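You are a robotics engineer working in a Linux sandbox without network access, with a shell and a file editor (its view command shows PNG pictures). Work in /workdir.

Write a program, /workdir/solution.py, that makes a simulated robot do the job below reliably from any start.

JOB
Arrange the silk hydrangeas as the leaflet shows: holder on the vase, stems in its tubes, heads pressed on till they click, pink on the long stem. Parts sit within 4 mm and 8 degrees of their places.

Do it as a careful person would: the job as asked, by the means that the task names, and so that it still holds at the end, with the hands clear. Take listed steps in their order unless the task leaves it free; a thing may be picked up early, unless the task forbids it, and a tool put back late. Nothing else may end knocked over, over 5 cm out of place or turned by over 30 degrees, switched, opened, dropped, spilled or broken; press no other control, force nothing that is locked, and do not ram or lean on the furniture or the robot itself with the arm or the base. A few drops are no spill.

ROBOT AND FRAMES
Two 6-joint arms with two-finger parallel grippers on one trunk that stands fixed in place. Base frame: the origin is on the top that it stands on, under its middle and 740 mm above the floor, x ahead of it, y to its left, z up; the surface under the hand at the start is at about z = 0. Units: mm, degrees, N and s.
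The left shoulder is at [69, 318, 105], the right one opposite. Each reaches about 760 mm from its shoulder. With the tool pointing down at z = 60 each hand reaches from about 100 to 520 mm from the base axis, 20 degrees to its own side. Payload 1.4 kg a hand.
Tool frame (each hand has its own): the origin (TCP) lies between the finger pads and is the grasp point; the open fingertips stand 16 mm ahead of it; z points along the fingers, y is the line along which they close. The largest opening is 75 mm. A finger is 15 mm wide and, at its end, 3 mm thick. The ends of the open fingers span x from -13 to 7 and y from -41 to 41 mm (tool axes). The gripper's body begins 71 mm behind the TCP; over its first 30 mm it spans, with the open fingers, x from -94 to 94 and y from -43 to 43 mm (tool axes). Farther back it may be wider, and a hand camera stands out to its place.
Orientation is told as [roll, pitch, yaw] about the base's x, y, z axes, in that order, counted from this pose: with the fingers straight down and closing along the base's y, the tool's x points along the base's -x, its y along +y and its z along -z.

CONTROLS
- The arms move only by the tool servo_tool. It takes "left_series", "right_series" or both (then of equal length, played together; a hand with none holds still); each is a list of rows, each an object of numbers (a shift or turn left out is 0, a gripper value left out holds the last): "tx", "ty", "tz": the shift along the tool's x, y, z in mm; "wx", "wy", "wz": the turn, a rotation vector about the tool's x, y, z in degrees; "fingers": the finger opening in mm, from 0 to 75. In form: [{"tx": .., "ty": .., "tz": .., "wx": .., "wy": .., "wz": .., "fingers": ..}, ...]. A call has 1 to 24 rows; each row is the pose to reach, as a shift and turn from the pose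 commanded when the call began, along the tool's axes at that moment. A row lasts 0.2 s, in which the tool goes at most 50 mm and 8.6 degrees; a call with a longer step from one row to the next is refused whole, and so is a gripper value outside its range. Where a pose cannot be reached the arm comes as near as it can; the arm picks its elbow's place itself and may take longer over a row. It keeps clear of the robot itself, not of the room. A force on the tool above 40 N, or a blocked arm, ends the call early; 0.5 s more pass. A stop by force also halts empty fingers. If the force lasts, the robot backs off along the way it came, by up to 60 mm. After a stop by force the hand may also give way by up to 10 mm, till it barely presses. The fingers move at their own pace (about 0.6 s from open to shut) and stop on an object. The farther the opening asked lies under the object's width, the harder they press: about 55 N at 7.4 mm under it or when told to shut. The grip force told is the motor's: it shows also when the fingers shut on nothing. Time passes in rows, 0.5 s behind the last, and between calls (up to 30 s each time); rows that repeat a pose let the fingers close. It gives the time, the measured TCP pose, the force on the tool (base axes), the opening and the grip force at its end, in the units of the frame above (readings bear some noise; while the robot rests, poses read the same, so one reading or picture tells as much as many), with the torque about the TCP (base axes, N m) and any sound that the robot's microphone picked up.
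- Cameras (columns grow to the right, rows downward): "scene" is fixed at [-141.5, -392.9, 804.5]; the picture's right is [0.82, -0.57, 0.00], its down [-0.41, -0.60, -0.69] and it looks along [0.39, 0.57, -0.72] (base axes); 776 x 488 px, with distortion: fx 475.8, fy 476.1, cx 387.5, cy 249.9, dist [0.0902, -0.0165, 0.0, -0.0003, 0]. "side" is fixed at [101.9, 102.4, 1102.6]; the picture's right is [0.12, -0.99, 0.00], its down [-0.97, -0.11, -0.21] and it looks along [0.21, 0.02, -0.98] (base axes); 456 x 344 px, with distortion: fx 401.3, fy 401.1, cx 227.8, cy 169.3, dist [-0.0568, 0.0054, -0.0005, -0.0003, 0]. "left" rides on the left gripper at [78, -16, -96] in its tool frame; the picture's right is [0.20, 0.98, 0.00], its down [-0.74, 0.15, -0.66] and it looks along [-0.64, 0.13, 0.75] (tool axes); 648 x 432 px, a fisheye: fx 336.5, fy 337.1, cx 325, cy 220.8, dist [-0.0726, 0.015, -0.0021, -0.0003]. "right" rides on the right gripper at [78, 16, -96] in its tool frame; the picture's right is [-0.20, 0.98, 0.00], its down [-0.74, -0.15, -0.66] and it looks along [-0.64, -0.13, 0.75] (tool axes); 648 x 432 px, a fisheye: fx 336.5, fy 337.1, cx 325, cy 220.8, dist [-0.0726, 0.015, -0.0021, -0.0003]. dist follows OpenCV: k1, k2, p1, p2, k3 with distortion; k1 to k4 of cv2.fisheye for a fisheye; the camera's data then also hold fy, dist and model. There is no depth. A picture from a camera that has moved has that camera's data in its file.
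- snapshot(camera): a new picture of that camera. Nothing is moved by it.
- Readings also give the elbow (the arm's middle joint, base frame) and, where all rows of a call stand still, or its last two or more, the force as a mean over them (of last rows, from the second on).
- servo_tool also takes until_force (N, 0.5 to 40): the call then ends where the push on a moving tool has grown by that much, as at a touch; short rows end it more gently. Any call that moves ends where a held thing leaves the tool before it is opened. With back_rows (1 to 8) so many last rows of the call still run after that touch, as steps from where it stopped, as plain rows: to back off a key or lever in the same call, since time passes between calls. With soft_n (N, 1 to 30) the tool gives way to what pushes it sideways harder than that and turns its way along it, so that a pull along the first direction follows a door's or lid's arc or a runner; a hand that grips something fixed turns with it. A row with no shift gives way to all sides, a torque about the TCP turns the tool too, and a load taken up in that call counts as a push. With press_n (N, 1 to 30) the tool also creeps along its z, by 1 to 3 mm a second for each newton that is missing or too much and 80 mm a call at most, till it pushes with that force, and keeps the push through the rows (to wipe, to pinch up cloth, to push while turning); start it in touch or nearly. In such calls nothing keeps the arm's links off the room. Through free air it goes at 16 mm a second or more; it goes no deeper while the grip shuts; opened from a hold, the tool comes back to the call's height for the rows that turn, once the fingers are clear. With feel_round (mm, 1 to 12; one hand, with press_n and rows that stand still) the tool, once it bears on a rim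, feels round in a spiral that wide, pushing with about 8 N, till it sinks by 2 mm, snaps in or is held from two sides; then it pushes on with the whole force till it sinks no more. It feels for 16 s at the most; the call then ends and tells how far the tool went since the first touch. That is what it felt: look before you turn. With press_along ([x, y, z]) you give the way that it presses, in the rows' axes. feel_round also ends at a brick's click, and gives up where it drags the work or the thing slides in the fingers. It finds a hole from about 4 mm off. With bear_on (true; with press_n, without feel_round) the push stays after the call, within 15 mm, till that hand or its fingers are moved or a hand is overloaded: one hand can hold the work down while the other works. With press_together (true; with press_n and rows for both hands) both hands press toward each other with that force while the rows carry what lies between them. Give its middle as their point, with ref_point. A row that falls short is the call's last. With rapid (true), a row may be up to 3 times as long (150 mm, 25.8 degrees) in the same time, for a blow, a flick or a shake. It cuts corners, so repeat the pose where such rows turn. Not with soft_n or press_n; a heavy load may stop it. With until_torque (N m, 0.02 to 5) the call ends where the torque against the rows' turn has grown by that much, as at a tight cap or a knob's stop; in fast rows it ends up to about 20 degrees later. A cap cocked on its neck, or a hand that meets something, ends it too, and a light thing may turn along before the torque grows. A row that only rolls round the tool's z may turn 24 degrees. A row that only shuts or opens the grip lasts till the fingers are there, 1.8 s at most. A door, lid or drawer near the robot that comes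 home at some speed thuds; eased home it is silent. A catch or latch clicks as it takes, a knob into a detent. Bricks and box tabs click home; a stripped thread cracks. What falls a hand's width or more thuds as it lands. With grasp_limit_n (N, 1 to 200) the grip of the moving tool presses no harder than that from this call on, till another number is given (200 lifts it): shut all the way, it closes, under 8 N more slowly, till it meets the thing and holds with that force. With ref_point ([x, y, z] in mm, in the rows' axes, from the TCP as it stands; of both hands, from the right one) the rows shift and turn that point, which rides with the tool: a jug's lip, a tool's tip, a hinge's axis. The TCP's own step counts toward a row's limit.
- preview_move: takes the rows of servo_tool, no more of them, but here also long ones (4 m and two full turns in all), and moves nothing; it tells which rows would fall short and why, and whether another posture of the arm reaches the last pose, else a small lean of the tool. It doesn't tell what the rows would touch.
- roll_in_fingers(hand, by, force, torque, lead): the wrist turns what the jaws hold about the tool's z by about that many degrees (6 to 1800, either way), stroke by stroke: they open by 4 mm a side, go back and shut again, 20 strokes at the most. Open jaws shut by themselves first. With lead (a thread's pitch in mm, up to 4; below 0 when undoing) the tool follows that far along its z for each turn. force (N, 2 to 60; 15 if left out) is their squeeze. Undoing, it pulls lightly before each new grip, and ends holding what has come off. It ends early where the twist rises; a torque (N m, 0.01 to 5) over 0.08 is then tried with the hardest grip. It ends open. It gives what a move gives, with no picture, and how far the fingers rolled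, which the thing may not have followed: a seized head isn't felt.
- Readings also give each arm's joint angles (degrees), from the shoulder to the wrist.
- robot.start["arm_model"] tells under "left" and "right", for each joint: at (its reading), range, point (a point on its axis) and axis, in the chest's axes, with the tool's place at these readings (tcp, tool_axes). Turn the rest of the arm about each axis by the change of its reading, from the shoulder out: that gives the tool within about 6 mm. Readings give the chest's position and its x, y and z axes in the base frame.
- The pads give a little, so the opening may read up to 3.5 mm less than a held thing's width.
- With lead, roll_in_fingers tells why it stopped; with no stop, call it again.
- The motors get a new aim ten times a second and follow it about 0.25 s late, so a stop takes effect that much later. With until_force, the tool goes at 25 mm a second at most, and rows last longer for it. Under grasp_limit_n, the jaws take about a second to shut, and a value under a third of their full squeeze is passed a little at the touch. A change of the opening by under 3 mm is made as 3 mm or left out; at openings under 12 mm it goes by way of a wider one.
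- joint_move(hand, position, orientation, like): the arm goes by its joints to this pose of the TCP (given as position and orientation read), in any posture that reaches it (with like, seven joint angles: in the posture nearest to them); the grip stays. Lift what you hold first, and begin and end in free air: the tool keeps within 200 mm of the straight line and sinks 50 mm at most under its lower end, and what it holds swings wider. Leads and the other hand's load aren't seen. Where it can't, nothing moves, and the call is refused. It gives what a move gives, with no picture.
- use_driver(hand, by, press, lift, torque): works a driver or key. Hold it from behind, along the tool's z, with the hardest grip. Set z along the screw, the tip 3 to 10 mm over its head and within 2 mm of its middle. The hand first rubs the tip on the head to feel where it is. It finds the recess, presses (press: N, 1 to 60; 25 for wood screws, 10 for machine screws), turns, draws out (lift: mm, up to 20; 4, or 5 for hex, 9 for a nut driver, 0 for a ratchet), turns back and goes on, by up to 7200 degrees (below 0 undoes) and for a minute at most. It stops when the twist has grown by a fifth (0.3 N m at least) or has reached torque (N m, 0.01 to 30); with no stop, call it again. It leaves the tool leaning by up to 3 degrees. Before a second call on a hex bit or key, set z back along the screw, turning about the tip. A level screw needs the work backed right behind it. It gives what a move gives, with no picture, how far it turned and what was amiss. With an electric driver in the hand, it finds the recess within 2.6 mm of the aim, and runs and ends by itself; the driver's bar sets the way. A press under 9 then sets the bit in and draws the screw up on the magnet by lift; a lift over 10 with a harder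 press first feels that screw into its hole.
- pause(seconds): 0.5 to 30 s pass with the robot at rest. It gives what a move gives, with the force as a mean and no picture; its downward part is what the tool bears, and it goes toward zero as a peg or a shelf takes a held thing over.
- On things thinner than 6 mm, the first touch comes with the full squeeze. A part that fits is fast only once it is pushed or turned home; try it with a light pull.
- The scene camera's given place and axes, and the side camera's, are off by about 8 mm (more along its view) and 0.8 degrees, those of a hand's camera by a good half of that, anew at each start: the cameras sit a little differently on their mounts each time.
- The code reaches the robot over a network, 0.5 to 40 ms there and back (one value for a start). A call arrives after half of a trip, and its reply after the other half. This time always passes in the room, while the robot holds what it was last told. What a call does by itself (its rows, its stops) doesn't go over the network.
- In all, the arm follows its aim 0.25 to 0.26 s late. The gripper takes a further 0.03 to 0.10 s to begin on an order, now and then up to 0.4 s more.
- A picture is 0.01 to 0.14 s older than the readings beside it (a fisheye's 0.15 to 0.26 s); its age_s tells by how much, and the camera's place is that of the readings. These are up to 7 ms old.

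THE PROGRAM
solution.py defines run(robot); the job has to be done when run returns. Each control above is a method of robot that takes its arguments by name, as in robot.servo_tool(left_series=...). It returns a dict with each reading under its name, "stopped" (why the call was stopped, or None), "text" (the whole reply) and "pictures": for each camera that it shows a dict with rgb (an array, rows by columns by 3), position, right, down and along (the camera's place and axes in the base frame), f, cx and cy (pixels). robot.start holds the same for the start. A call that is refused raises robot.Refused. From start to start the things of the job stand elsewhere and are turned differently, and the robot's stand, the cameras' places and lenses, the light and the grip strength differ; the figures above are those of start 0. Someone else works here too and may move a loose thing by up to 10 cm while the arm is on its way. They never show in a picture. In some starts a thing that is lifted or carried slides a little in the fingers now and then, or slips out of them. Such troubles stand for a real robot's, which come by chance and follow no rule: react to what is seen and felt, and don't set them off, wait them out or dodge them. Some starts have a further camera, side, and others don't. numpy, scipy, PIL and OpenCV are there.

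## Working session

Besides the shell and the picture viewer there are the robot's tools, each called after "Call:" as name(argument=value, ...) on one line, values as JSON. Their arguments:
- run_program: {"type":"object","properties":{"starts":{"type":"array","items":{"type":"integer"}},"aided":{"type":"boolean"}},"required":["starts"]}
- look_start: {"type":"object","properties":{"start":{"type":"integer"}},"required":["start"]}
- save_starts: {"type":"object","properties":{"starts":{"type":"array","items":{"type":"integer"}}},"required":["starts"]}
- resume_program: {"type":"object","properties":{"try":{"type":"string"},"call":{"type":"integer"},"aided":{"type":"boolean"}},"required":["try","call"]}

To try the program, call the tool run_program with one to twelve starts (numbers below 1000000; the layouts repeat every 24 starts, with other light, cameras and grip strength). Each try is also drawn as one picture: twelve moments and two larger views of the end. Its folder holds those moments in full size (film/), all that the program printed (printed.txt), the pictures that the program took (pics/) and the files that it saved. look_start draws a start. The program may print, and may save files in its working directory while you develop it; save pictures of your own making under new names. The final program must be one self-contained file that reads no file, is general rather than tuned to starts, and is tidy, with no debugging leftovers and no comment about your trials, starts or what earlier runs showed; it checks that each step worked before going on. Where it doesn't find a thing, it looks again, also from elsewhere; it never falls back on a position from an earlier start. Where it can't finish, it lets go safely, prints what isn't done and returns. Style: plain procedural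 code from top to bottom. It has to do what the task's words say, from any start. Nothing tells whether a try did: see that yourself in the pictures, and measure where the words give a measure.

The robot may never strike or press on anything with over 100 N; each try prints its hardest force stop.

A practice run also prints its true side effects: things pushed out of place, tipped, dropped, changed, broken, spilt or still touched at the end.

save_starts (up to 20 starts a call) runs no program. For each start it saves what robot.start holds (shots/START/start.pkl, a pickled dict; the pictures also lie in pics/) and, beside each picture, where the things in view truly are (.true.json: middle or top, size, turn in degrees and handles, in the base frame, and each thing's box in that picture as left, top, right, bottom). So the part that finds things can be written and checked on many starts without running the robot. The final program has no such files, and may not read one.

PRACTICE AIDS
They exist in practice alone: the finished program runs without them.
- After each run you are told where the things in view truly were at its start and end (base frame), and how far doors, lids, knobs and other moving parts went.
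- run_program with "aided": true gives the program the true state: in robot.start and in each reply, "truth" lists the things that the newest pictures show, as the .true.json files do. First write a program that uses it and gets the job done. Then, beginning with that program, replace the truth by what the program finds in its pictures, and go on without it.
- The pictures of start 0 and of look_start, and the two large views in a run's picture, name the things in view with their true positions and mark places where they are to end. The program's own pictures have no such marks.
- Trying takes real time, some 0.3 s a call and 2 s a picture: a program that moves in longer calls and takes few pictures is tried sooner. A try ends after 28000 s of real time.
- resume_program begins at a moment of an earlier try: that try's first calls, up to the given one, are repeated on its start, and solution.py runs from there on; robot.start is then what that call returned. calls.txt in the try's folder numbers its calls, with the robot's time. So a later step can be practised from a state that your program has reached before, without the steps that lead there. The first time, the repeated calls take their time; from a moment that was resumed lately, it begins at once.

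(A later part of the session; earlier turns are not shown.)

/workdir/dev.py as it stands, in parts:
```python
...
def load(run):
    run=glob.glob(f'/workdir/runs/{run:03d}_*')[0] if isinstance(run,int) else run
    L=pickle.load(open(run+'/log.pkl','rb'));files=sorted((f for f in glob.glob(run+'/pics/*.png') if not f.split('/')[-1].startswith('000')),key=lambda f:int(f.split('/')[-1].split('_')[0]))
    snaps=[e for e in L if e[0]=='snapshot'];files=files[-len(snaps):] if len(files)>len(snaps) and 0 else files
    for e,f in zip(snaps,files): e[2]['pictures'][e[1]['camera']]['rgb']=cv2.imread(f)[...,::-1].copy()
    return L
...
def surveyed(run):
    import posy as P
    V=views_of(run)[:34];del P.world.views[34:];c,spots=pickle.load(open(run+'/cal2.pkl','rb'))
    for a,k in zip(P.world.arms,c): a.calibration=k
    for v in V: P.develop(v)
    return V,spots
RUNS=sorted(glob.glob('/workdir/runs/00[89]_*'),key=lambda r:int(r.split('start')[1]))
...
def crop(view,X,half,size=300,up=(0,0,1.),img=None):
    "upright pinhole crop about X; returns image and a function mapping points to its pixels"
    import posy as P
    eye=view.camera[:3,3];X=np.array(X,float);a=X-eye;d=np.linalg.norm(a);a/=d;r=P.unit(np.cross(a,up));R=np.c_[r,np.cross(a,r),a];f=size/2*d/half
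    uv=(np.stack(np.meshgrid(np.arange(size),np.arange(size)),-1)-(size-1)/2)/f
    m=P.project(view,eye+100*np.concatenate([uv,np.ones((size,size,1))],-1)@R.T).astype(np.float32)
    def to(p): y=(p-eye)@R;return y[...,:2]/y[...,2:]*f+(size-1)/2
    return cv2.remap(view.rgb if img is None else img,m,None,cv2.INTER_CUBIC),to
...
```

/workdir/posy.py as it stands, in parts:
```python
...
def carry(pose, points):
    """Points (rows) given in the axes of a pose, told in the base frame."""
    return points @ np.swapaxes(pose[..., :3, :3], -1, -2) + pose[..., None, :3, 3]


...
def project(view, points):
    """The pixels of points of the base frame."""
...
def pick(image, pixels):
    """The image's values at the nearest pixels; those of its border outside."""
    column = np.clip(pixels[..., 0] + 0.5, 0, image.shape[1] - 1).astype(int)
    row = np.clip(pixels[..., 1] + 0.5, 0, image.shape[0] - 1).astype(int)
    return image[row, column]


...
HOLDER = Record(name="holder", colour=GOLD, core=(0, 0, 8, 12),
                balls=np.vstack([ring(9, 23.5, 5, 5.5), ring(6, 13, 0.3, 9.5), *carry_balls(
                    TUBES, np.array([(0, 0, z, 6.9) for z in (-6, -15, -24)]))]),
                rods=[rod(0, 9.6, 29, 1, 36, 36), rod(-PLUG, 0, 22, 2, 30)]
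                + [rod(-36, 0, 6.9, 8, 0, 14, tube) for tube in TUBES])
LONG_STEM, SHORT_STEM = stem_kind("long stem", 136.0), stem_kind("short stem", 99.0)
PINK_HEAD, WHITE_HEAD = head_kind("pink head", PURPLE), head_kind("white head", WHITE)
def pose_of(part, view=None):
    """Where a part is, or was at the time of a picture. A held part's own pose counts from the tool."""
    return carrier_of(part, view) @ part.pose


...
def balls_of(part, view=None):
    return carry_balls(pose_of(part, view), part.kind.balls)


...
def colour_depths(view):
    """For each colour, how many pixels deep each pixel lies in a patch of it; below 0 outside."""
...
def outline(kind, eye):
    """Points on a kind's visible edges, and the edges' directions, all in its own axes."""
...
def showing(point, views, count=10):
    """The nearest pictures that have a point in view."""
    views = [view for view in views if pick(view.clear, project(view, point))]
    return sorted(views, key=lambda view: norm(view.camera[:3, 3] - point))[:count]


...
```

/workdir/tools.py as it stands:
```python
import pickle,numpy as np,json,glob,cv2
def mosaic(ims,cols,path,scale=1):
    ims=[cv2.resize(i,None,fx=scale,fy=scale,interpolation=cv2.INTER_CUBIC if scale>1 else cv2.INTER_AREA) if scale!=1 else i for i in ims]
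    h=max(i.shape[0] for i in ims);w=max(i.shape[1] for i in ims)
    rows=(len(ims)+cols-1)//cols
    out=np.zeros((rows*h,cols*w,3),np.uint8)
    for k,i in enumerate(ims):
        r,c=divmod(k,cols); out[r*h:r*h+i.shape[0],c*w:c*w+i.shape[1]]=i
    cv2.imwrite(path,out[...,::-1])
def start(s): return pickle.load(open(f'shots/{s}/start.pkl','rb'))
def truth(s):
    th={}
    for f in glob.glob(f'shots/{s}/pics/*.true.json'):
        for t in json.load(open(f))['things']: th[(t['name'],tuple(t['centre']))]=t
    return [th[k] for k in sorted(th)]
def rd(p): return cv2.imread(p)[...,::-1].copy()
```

```bash
cd /workdir && python -c "
import tools,json,glob
for s in (9,1):
  for t in tools.truth(s): print(t['name'],t['centre'],t['tilt'])
print(glob.glob('shots/0/pics/*'), len(glob.glob('shots/*')))
print(open('shots/0/pics/000_scene.true.json').read()[:900])
"; (python t8.py 2 3 4 > tmp/c1.txt & python t8.py 5 6 7 > tmp/c2.txt; wait) 2>/dev/null; cat tmp/c1.txt tmp/c2.txt | cut -c1-100
```

```text
hydrangea head [261.0, -153.0, 56.0] 0
hydrangea head [380.0, -167.0, 56.0] 0
hydrangea head [395.0, -43.0, 56.0] 0
leaflet [615.0, 163.0, 133.0] 0
long flower stem [417.0, 617.0, 21.0] 89
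parts board [329.0, -95.0, 15.0] 0
parts board [343.0, 466.0, 17.0] 0
posy vase [370.0, 207.0, 40.0] 0
short flower stem [223.0, 379.0, 24.0] 43
short flower stem [235.0, 622.0, 20.0] 57
stem holder [235.0, -39.0, 35.0] 0
hydrangea head [282.0, -396.0, 56.0] 0
hydrangea head [401.0, -417.0, 56.0] 0
hydrangea head [423.0, -294.0, 56.0] 0
leaflet [626.0, -28.0, 133.0] 0
long flower stem [552.0, 337.0, 31.0] 50
parts board [345.0, 265.0, 17.0] 0
parts board [353.0, -343.0, 15.0] 0
posy vase [403.0, -61.0, 40.0] 0
short flower stem [169.0, 211.0, 19.0] 50
short flower stem [280.0, 257.0, 27.0] 50
stem holder [253.0, -298.0, 35.0] 0
['shots/0/pics/000_scene.png', 'shots/0/pics/000_left.json', 'shots/0/pics/000_left.png', 'shots/0/pics/000_side.true.json', 'shots/0/pics/000_scene.json', 'shots/0/pics/000_scene.true.json', 'shots/0/pics/000_right.true.json', 'shots/0/pics/000_right.png', 'shots/0/pics/000_left.true.json', 'shots/0/pics/000_side.json', 'shots/0/pics/000_right.json', 'shots/0/pics/000_side.png'] 24
{"time_s": 0.0, "things": [{"name": "posy vase", "centre": [410.0, 173.0, 40.0], "size": [108.0, 108.0, 80.0], "yaw": -176.0, "tilt": 0, "foot_top_z": [0.0, 80.0], "box": [419, 210, 466, 257]}, {"name": "stem holder", "centre": [199.0, -215.0, 31.0], "size": [58.0, 58.0, 54.0], "yaw": -128.0, "tilt": 11, "foot_top_z": [-3.0, 66.0], "box": [478, 400, 517, 443]}, {"name": "long flower stem", "centre": [356.0, 425.0, 38.0], "size": [49.0, 59.0, 136.0], "yaw": -86.0, "tilt": 50, "foot_top_z": [-24.0, 101.0], "box": [348, 173, 372, 200]}, {"name": "short flower stem", "centre": [238.0, 459.0, 25.0], "size": [49.0, 59.0, 99.0], "yaw": -97.0, "tilt": 51, "foot_top_z": [-27.0, 77.0], "box": [304, 191, 330, 214]}, {"name": "short flower stem", "centre": [234.0, 376.0, 20.0], "size":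 [49.0, 59.0, 99.0], "yaw": -145.0, "tilt": 57, "foot_top_z": [-27.0, 68.0], "box": [320, 210, 343, 234]}, {"name": 
9_start2 leaflet [617.91 199.97 125.87] [-0.86 -0.04  0.51] 221
  vase        0.54 fit 0.84 n 10 err [17.11  2.19 -3.62] tilt 1/0 posy  moved [ 0.1 -3.2 -0.1  0.1  
  pink head   0.01 fit 0.64 n  9 err [19.27 -0.32 -5.25] tilt 11/0 hydra moved [ 1.3 -1.1  1.4  0.1 
  holder      0.52 fit 0.39 n 10 err [ 23.73  -1.2  -16.27] tilt 96/0 stem  moved [-0.5  0.1  0.7  0
  white head  0.24 fit 0.49 n  4 err [-133.4  -492.33   13.66] tilt 118/0 hydra moved [ 0.   0.1 -1.
  white head  0.23 fit 0.55 n  2 err [-206.43 -436.4    39.3 ] tilt 119/0 hydra moved [ 0.5  0.9  0.
  long stem   0.79 fit 0.85 n 10 err [15.82  2.58 -2.74] tilt 49/50 long  moved [ 0.2 -0.2 -1.   0.1
  short stem  0.66 fit 0.81 n  9 err [16.47  2.3  -1.17] tilt 56/57 short moved [ 0.6  0.2 -1.3  0.2
  short stem  0.39 fit 0.53 n  9 err [14.98  6.13 -5.1 ] tilt 156/47 short moved [-1.6  0.3  0.2  2.
[[320.0, 368.0], [540.0, 72.0], [318.0, 488.0]] 1.3934125900268555
9_start3 leaflet [565.08 190.74 126.19] [-0.86 -0.04  0.51] 225
  vase        0.60 fit 0.83 n 10 err [ 3.71  0.55 -2.51] tilt 1/0 posy  moved [ 1.2 -0.3  0.5  0.1  
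  pink head   0.11 fit 0.67 n 10 err [ 8.56 -3.94 -4.7 ] tilt 11/0 hydra moved [ 3.4 -2.4 -1.   1.3 
  holder      0.65 fit 0.68 n  9 err [ 7.12 -0.17 -1.41] tilt 12/12 stem  moved [-0.3 -0.8  1.2 -2.4
  white head  0.12 fit 0.55 n  4 err [-197.01 -368.16   80.25] tilt 131/0 hydra moved [-0.5 -0.6  0.
  white head  0.21 fit 0.49 n  3 err [-219.18 -417.21   89.54] tilt 166/0 hydra moved [0.4 0.9 3.8 0
  long stem   0.65 fit 0.76 n  9 err [ 0.72  0.5  -0.95] tilt 49/50 long  moved [ 1.1  0.1  0.4  0. 
  short stem  0.57 fit 0.78 n  7 err [ 2.41  0.17 -1.27] tilt 49/50 short moved [ 0.6 -0.3 -1.3 -0.1
  short stem  0.60 fit 0.78 n  8 err [ 0.34  0.11 -0.75] tilt 57/57 short moved [ 1.4 -0.5  0.3 -0.1
[[274.0, 372.0], [264.0, 492.0], [390.0, 410.0]] 1.3994777202606201
8_start4 leaflet [616.29 -33.01 136.04] [-0.85  0.03  0.52] 227
  vase        0.41 fit 0.69 n 10 err [ 4.88 -2.75 -6.01] tilt 1/0 posy  moved [ 0.2 -0.4 -2.9 -0.2  
  pink head   0.13 fit 0.65 n  9 err [ 5.43  0.64 -5.1 ] tilt 19/0 hydra moved [ 0.4  0.3 -2.3  1.  
  holder      0.48 fit 0.71 n  8 err [ 5.96 -3.31 -1.86] tilt 10/11 stem  moved [ 1.7 -0.7  2.7 -1.3
  white head  0.23 fit 0.51 n  3 err [-122.83 -352.71   20.87] tilt 99/0 hydra moved [ 0.8  1.  -1.4
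  white head  0.21 fit 0.17 n  1 err [-326.36  863.83   75.83] tilt 19/0 hydra moved [ 0.1 -2.1 -0.6
  long stem   0.41 fit 0.57 n  8 err [ 14.81 -13.17 -20.07] tilt 132/50 short moved [ 2.5  0.9 -1.6 
  short stem  0.67 fit 0.72 n 10 err [  7.25  10.16 -19.17] tilt 49/50 long  moved [-1.  -1.4  0.1 -
  short stem  0.57 fit 0.81 n  7 err [ 3.19 -3.68 -3.53] tilt 49/50 short moved [ 0.7 -0.  -1.5  0.3
[[250.0, 270.0], [306.0, 162.0], [394.0, 244.0]] 1.3113439083099365
9_start5 leaflet [594.85  22.32 135.18] [-0.85 -0.05  0.52] 228
  vase        0.56 fit 0.71 n 10 err [-7.92 10.72 -4.  ] tilt 1/0 posy  moved [-0.8 -0.4 -0.1  0.1  
  pink head   0.13 fit 0.63 n  8 err [-1.76  5.83 -3.56] tilt 6/0 hydra moved [ 2.   0.4 -2.2 -1.9  
  holder      0.56 fit 0.74 n  9 err [-5.92  6.2  -0.88] tilt 15/16 stem  moved [-1.2 -2.   3.4 -5.1
  white head  0.24 fit 0.59 n  5 err [ -91.72 -341.3   -46.1 ] tilt 30/0 hydra moved [-0.5  0.5 -1.2
  white head  0.24 fit 0.55 n  4 err [-131.99 -349.03  -35.35] tilt 70/0 hydra moved [ 0.7  3.5  1.8
  long stem   0.47 fit 0.84 n 10 err [-18.03  14.5   -6.32] tilt 58/57 long  moved [ 1.4 -0.  -0.8 -
  short stem  0.69 fit 0.75 n 10 err [-11.52  10.13  -3.36] tilt 124/57 short moved [ 0.5 -0.3 -0.2 
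  short stem  0.46 fit 0.44 n  9 err [-19.27 -15.02  37.97] tilt 137/57 short moved [ 0.4 -0.7 -0.4 
[[302.0, 332.0], [296.0, 210.0], [512.0, -90.0]] 1.3571879863739014
9_start6 leaflet [554.68 118.69 130.62] [-0.86 -0.01  0.52] 229
  vase        0.57 fit 0.83 n 10 err [-1.99 -8.78 -4.23] tilt 1/0 posy  moved [ 0.6 -1.3 -1.5 -0.6  
  pink head   0.15 fit 0.78 n  8 err [-11.26  -8.92  -4.12] tilt 9/0 hydra moved [ 1.4  2.  -1.6 -0.
  holder      0.67 fit 0.75 n  9 err [-8.61 -5.94 -1.51] tilt 1/0 stem  moved [ 0.6 -0.5  1.9 -0.8 -
  white head  0.21 fit 0.34 n  3 err [-118.55 -397.01   35.99] tilt 130/0 hydra moved [-0.4 -0.9  3.
  white head  0.21 fit 0.32 n  4 err [-145.01 -326.04   83.21] tilt 104/0 hydra moved [ 0.3 -1.7 -0.
  long stem   0.64 fit 0.83 n 10 err [  1.18 -11.07  -7.33] tilt 57/57 long  moved [ 0.3  0.3 -1.  -
  short stem  0.71 fit 0.81 n  9 err [ 4.98 -6.78 -3.52] tilt 49/50 short moved [ 0.  -0.6 -0.5 -0.4
  short stem  0.66 fit 0.85 n 10 err [ 0.04 -7.81 -4.6 ] tilt 50/50 short moved [ 0.6  0.  -0.9 -0. 
[[258.0, 362.0], [474.0, 22.0], [260.0, 482.0]] 1.301452398300171
9_start7 leaflet [572.63 202.89 121.14] [-0.86  0.01  0.52] 229
  vase        0.49 fit 0.85 n 10 err [-10.16   7.37  -3.69] tilt 1/0 posy  moved [ 0.4  0.7 -1.3 -0.
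  pink head   0.10 fit 0.64 n 10 err [ 4.44  3.4  -7.67] tilt 12/0 hydra moved [-2.7  0.5 -0.8  3.5 
  holder      0.55 fit 0.75 n 10 err [-3.05  6.18 -4.01] tilt 17/18 stem  moved [-0.5 -1.2  2.8 -1.3
  white head  0.21 fit 0.48 n  1 err [-267.39 -360.26   81.08] tilt 64/0 hydra moved [ 0.5  1.1 -0. 
  white head  0.20 fit 0.52 n  1 err [-247.85 -384.2    85.83] tilt 151/0 hydra moved [ 0.7 -0.3  0.
  long stem   0.52 fit 0.83 n  8 err [-21.41   5.13  -0.39] tilt 117/117 long  moved [-0.1 -0.1  0.1
  short stem  0.67 fit 0.66 n 10 err [-14.23   5.13  -2.41] tilt 111/70 short moved [-0.  -0.3 -0.6 
  short stem  0.47 fit 0.71 n 10 err [-17.49   4.19  -0.38] tilt 133/47 short moved [ 0.1 -0.1 -1.5 
[[288.0, 534.0], [286.0, 416.0], [494.0, 106.0]] 1.4498112201690674
```

```bash
cd /workdir && cat >> dev.py <<'E'
def overlay(view,parts,X,half,size=380,up=(0,0,1.),balls=True,edges=True):
    import posy as P
    im,to=crop(view,X,half,size,up);eye=view.camera[:3,3]
    for p in parts:
        pose=P.pose_of(p,view)
        if edges:
            pts,_=P.outline(p.kind,P.carry(np.linalg.inv(pose),eye[None])[0])
            for u in to(P.carry(pose,pts)): cv2.circle(im,(u*8).clip(-9999,9999).astype(int).tolist(),9,(0,255,255),-1,cv2.LINE_AA,3)
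        if balls:
            for b in P.balls_of(p,view):
                if abs(to(b[:3])).max()<2000: cv2.circle(im,(to(b[:3])*8).astype(int).tolist(),int(8*b[3]*size/2/half*np.linalg.norm(X-eye)/np.linalg.norm(b[:3]-eye)),(255,0,0),1,cv2.LINE_AA,3)
    return im
E
cat > t9.py <<'E'
import dev,tools,sys,pickle,time
from posy import *
ims=[];tot=0;cnt=0
g=np.stack(np.meshgrid(np.arange(-10,60,1.),np.arange(-40,41,1.),np.arange(25,70,1.),indexing='ij'),-1)
for i in (0,2,3,6,7):
  run=dev.RUNS[i];V,spots=dev.surveyed(run);poses=pickle.load(open(run+'/parts.pkl','rb'))
  p=Record(kind=LONG_STEM,arm=None,pose=poses[5]);X=carry(p.pose,np.array([[15,0,55.]]))[0]
  for k,v in enumerate(showing(X,V,3)): ims.append(dev.overlay(v,[p],X,65,up=p.pose[:3,2]))
tools.mosaic(ims,5,'tmp/a.png')
E
python t9.py
```

```text
(no output)
```

View /workdir/tmp/a.png

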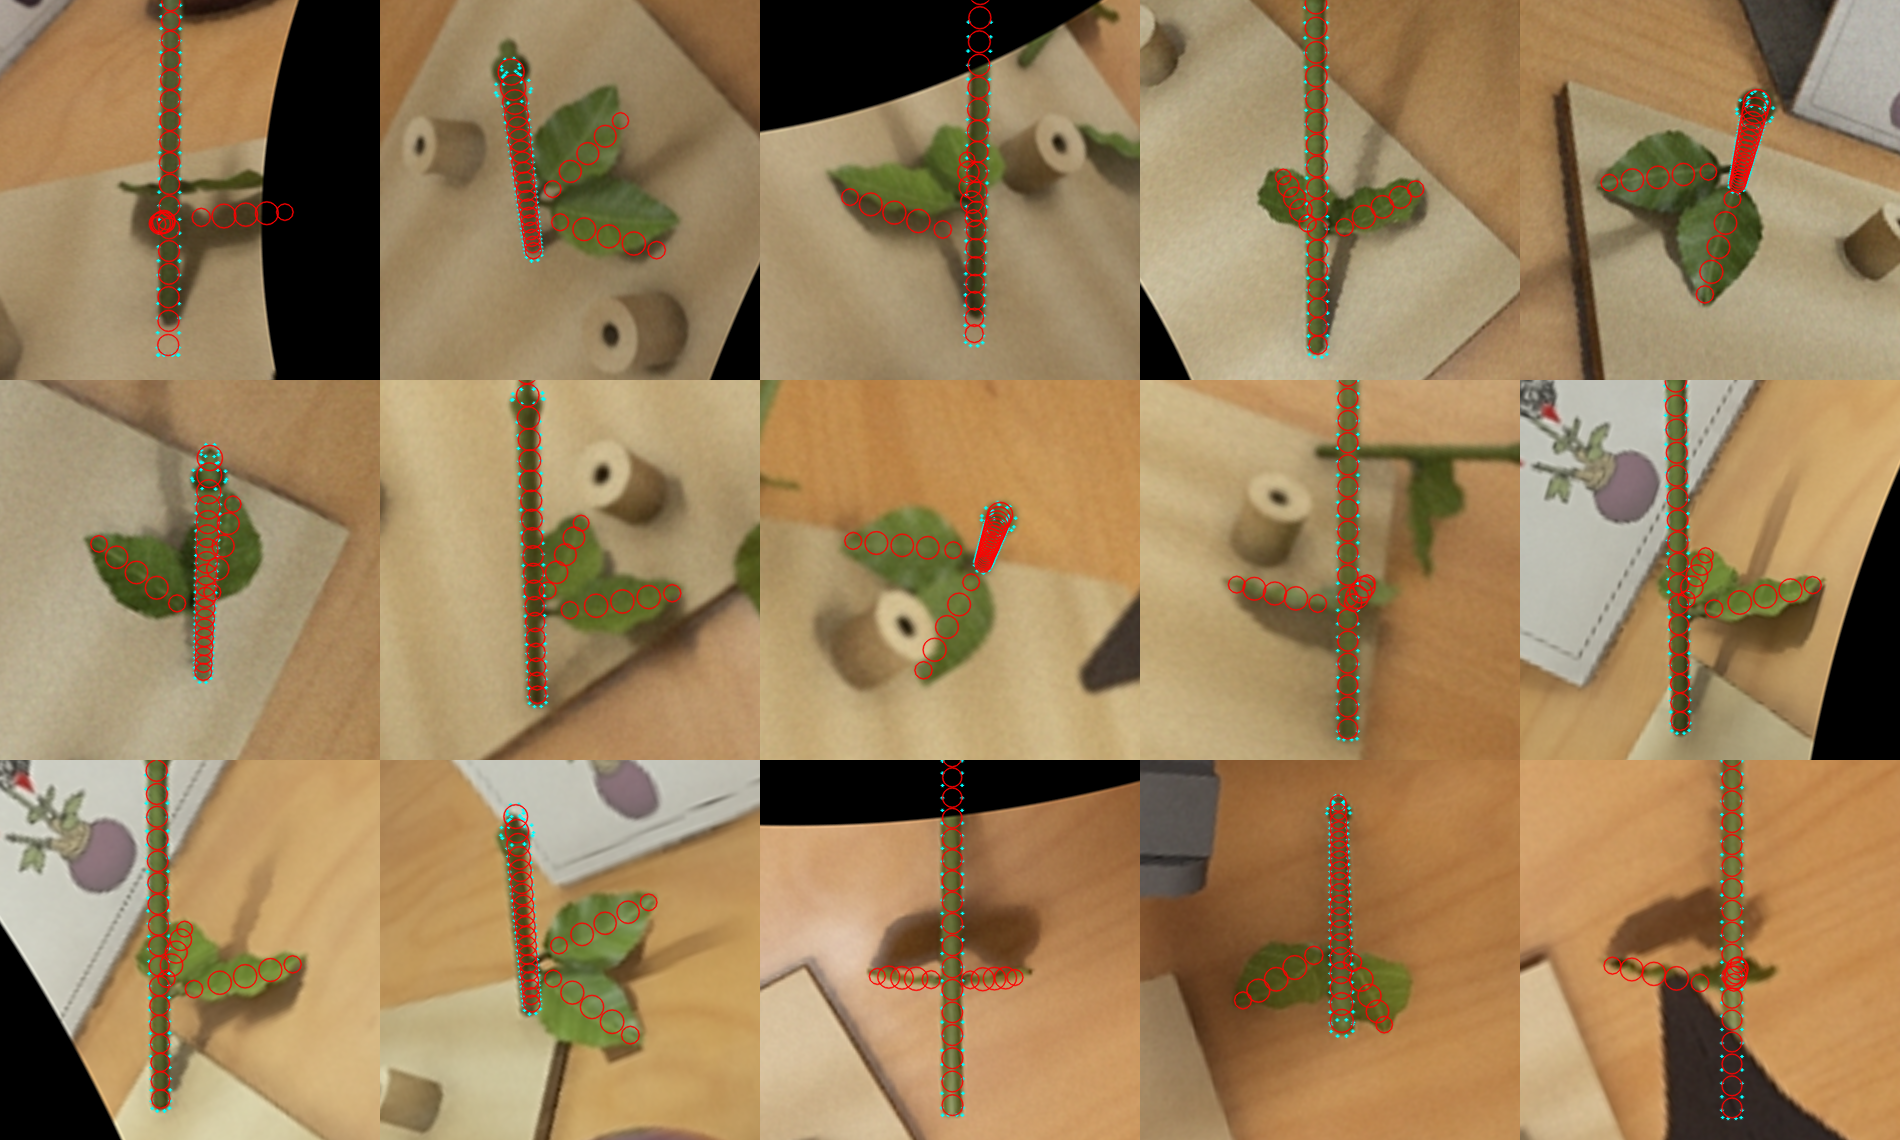

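```bash
cd /workdir && cat > t9.py <<'E'
import dev,tools,sys,pickle,time
from posy import *
ims=[];tot=0;cnt=0
g=np.stack(np.meshgrid(np.arange(-10,60,1.),np.arange(-40,41,1.),np.arange(30,62,1.),indexing='ij'),-1)
H=[]
for i in (2,3,6,7):
  run=dev.RUNS[i];V,spots=dev.surveyed(run);poses=pickle.load(open(run+'/parts.pkl','rb'))
  pose=poses[5];X=carry(pose,np.array([[15,0,45.]]))[0]
  for v in showing(X,V,7):
     u=project(v,carry(pose,g.reshape(-1,3))).reshape(g.shape[:3]+(2,));ok=pick(v.clear,u);tot=tot+ok*(pick(colour_depths(v)[...,0],u)>0);cnt=cnt+ok
  if i!=2:
    p=Record(kind=HOLDER,arm=None,pose=poses[2]);X=carry(p.pose,np.array([[0,0,15.]]))[0]
    W=sorted(showing(X,V,12),key=lambda v:(v.camera[2,3]-X[2])/norm(v.camera[:3,3]-X)+norm(v.camera[:3,3]-X)/400)
    H+=[dev.overlay(v,[p],X,45,balls=False) for v in W[:3]]
    p=Record(kind=PINK_HEAD,arm=None,pose=poses[1]);X=carry(p.pose,np.array([[0,0,30.]]))[0]
    W=sorted(showing(X,V,12),key=lambda v:(v.camera[2,3]-X[2])/norm(v.camera[:3,3]-X)+norm(v.camera[:3,3]-X)/400)
    H+=[dev.overlay(v,[p],X,50) for v in W[:2]]
f=tot/cnt
top=f.max(2);zz=g[0,0,:,2][ndimage.uniform_filter(f,(1,1,3)).argmax(2)]
for x in range(0,70,3): print('%3d'%(x-10),' '.join('%2d'%zz[x,y] if top[x,y]>.8 else ' .' for y in range(1,81,3)))
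print('   ',' '.join('%2d'%abs(y-40) for y in range(1,81,3)))
tools.mosaic(H,5,'tmp/a.png')
E
python t9.py
```

```text
-10  .  .  .  .  .  .  .  .  .  .  .  .  .  .  .  .  .  .  .  .  .  .  .  .  .  .  .
 -7  .  .  .  .  .  .  .  .  .  .  .  .  .  .  .  .  .  .  .  .  .  .  .  .  .  .  .
 -4  .  .  .  .  .  .  .  .  .  .  .  .  . 43  .  .  .  .  .  .  .  .  .  .  .  .  .
 -1  .  .  .  .  .  .  .  .  .  .  .  . 41 38 51  .  .  .  .  .  .  .  .  .  .  .  .
  2  .  .  .  .  .  .  .  .  .  .  .  . 43 37 39  .  .  .  .  .  .  .  .  .  .  .  .
  5  .  .  .  .  .  .  .  .  . 45 44 43 43 45 43 43 44  .  .  .  .  .  .  .  .  .  .
  8  .  .  .  .  .  .  . 45 44 44 44 44 43 44 44 43 44 44 44 45  .  .  .  .  .  .  .
 11  .  .  .  .  . 47 46 45 45 44 44 45 44 45 44 44 44 43 44 45 46  .  .  .  .  .  .
 14  .  .  .  . 47 47 46 46 45 45 45 45 45 45 45 45 45 44 45 46 46 46  .  .  .  .  .
 17  .  .  .  . 47 47 47 46 46 46 45 45 46 45 45 45 45 44 45 46 46 46  .  .  .  .  .
 20  .  .  .  . 48 48 47 47 46 46 46 46 46 45 45 45 46 45 45 46 47 47 48  .  .  .  .
 23  .  .  . 49 49 48 48 47 47 46 47 46 47 46 45 46 46 45 46 47 48 48 48  .  .  .  .
 26  .  .  .  . 49 49 48 47 47 48 47 47 47 47 46 47 47 46 46 47 48 48 49  .  .  .  .
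 29  .  .  .  . 49 49 49 48 48 48 48 47 47 47 47 47 47 47 47 48 49 49 49  .  .  .  .
 32  .  .  .  . 50 50 49 49 49 49 49 48  .  . 48 48 48 48 48 48 50 50 49  .  .  .  .
 35  .  .  .  . 51 51 50 49 50 49 48  .  .  .  . 49 49 49 48 49 51 50 50  .  .  .  .
 38  .  .  .  . 52 51 51 50  .  .  .  .  .  .  .  . 48 49 49 49 51 51 50  .  .  .  .
 41  .  .  .  . 51  .  .  .  .  .  .  .  .  .  .  .  .  .  . 49 51 51 51  .  .  .  .
 44  .  .  .  .  .  .  .  .  .  .  .  .  .  .  .  .  .  .  .  .  .  .  .  .  .  .  .
 47  .  .  .  .  .  .  .  .  .  .  .  .  .  .  .  .  .  .  .  .  .  .  .  .  .  .  .
 50  .  .  .  .  .  .  .  .  .  .  .  .  .  .  .  .  .  .  .  .  .  .  .  .  .  .  .
 53  .  .  .  .  .  .  .  .  .  .  .  .  .  .  .  .  .  .  .  .  .  .  .  .  .  .  .
 56  .  .  .  .  .  .  .  .  .  .  .  .  .  .  .  .  .  .  .  .  .  .  .  .  .  .  .
 59  .  .  .  .  .  .  .  .  .  .  .  .  .  .  .  .  .  .  .  .  .  .  .  .  .  .  .
    39 36 33 30 27 24 21 18 15 12  9  6  3  0  3  6  9 12 15 18 21 24 27 30 33 36 39
```

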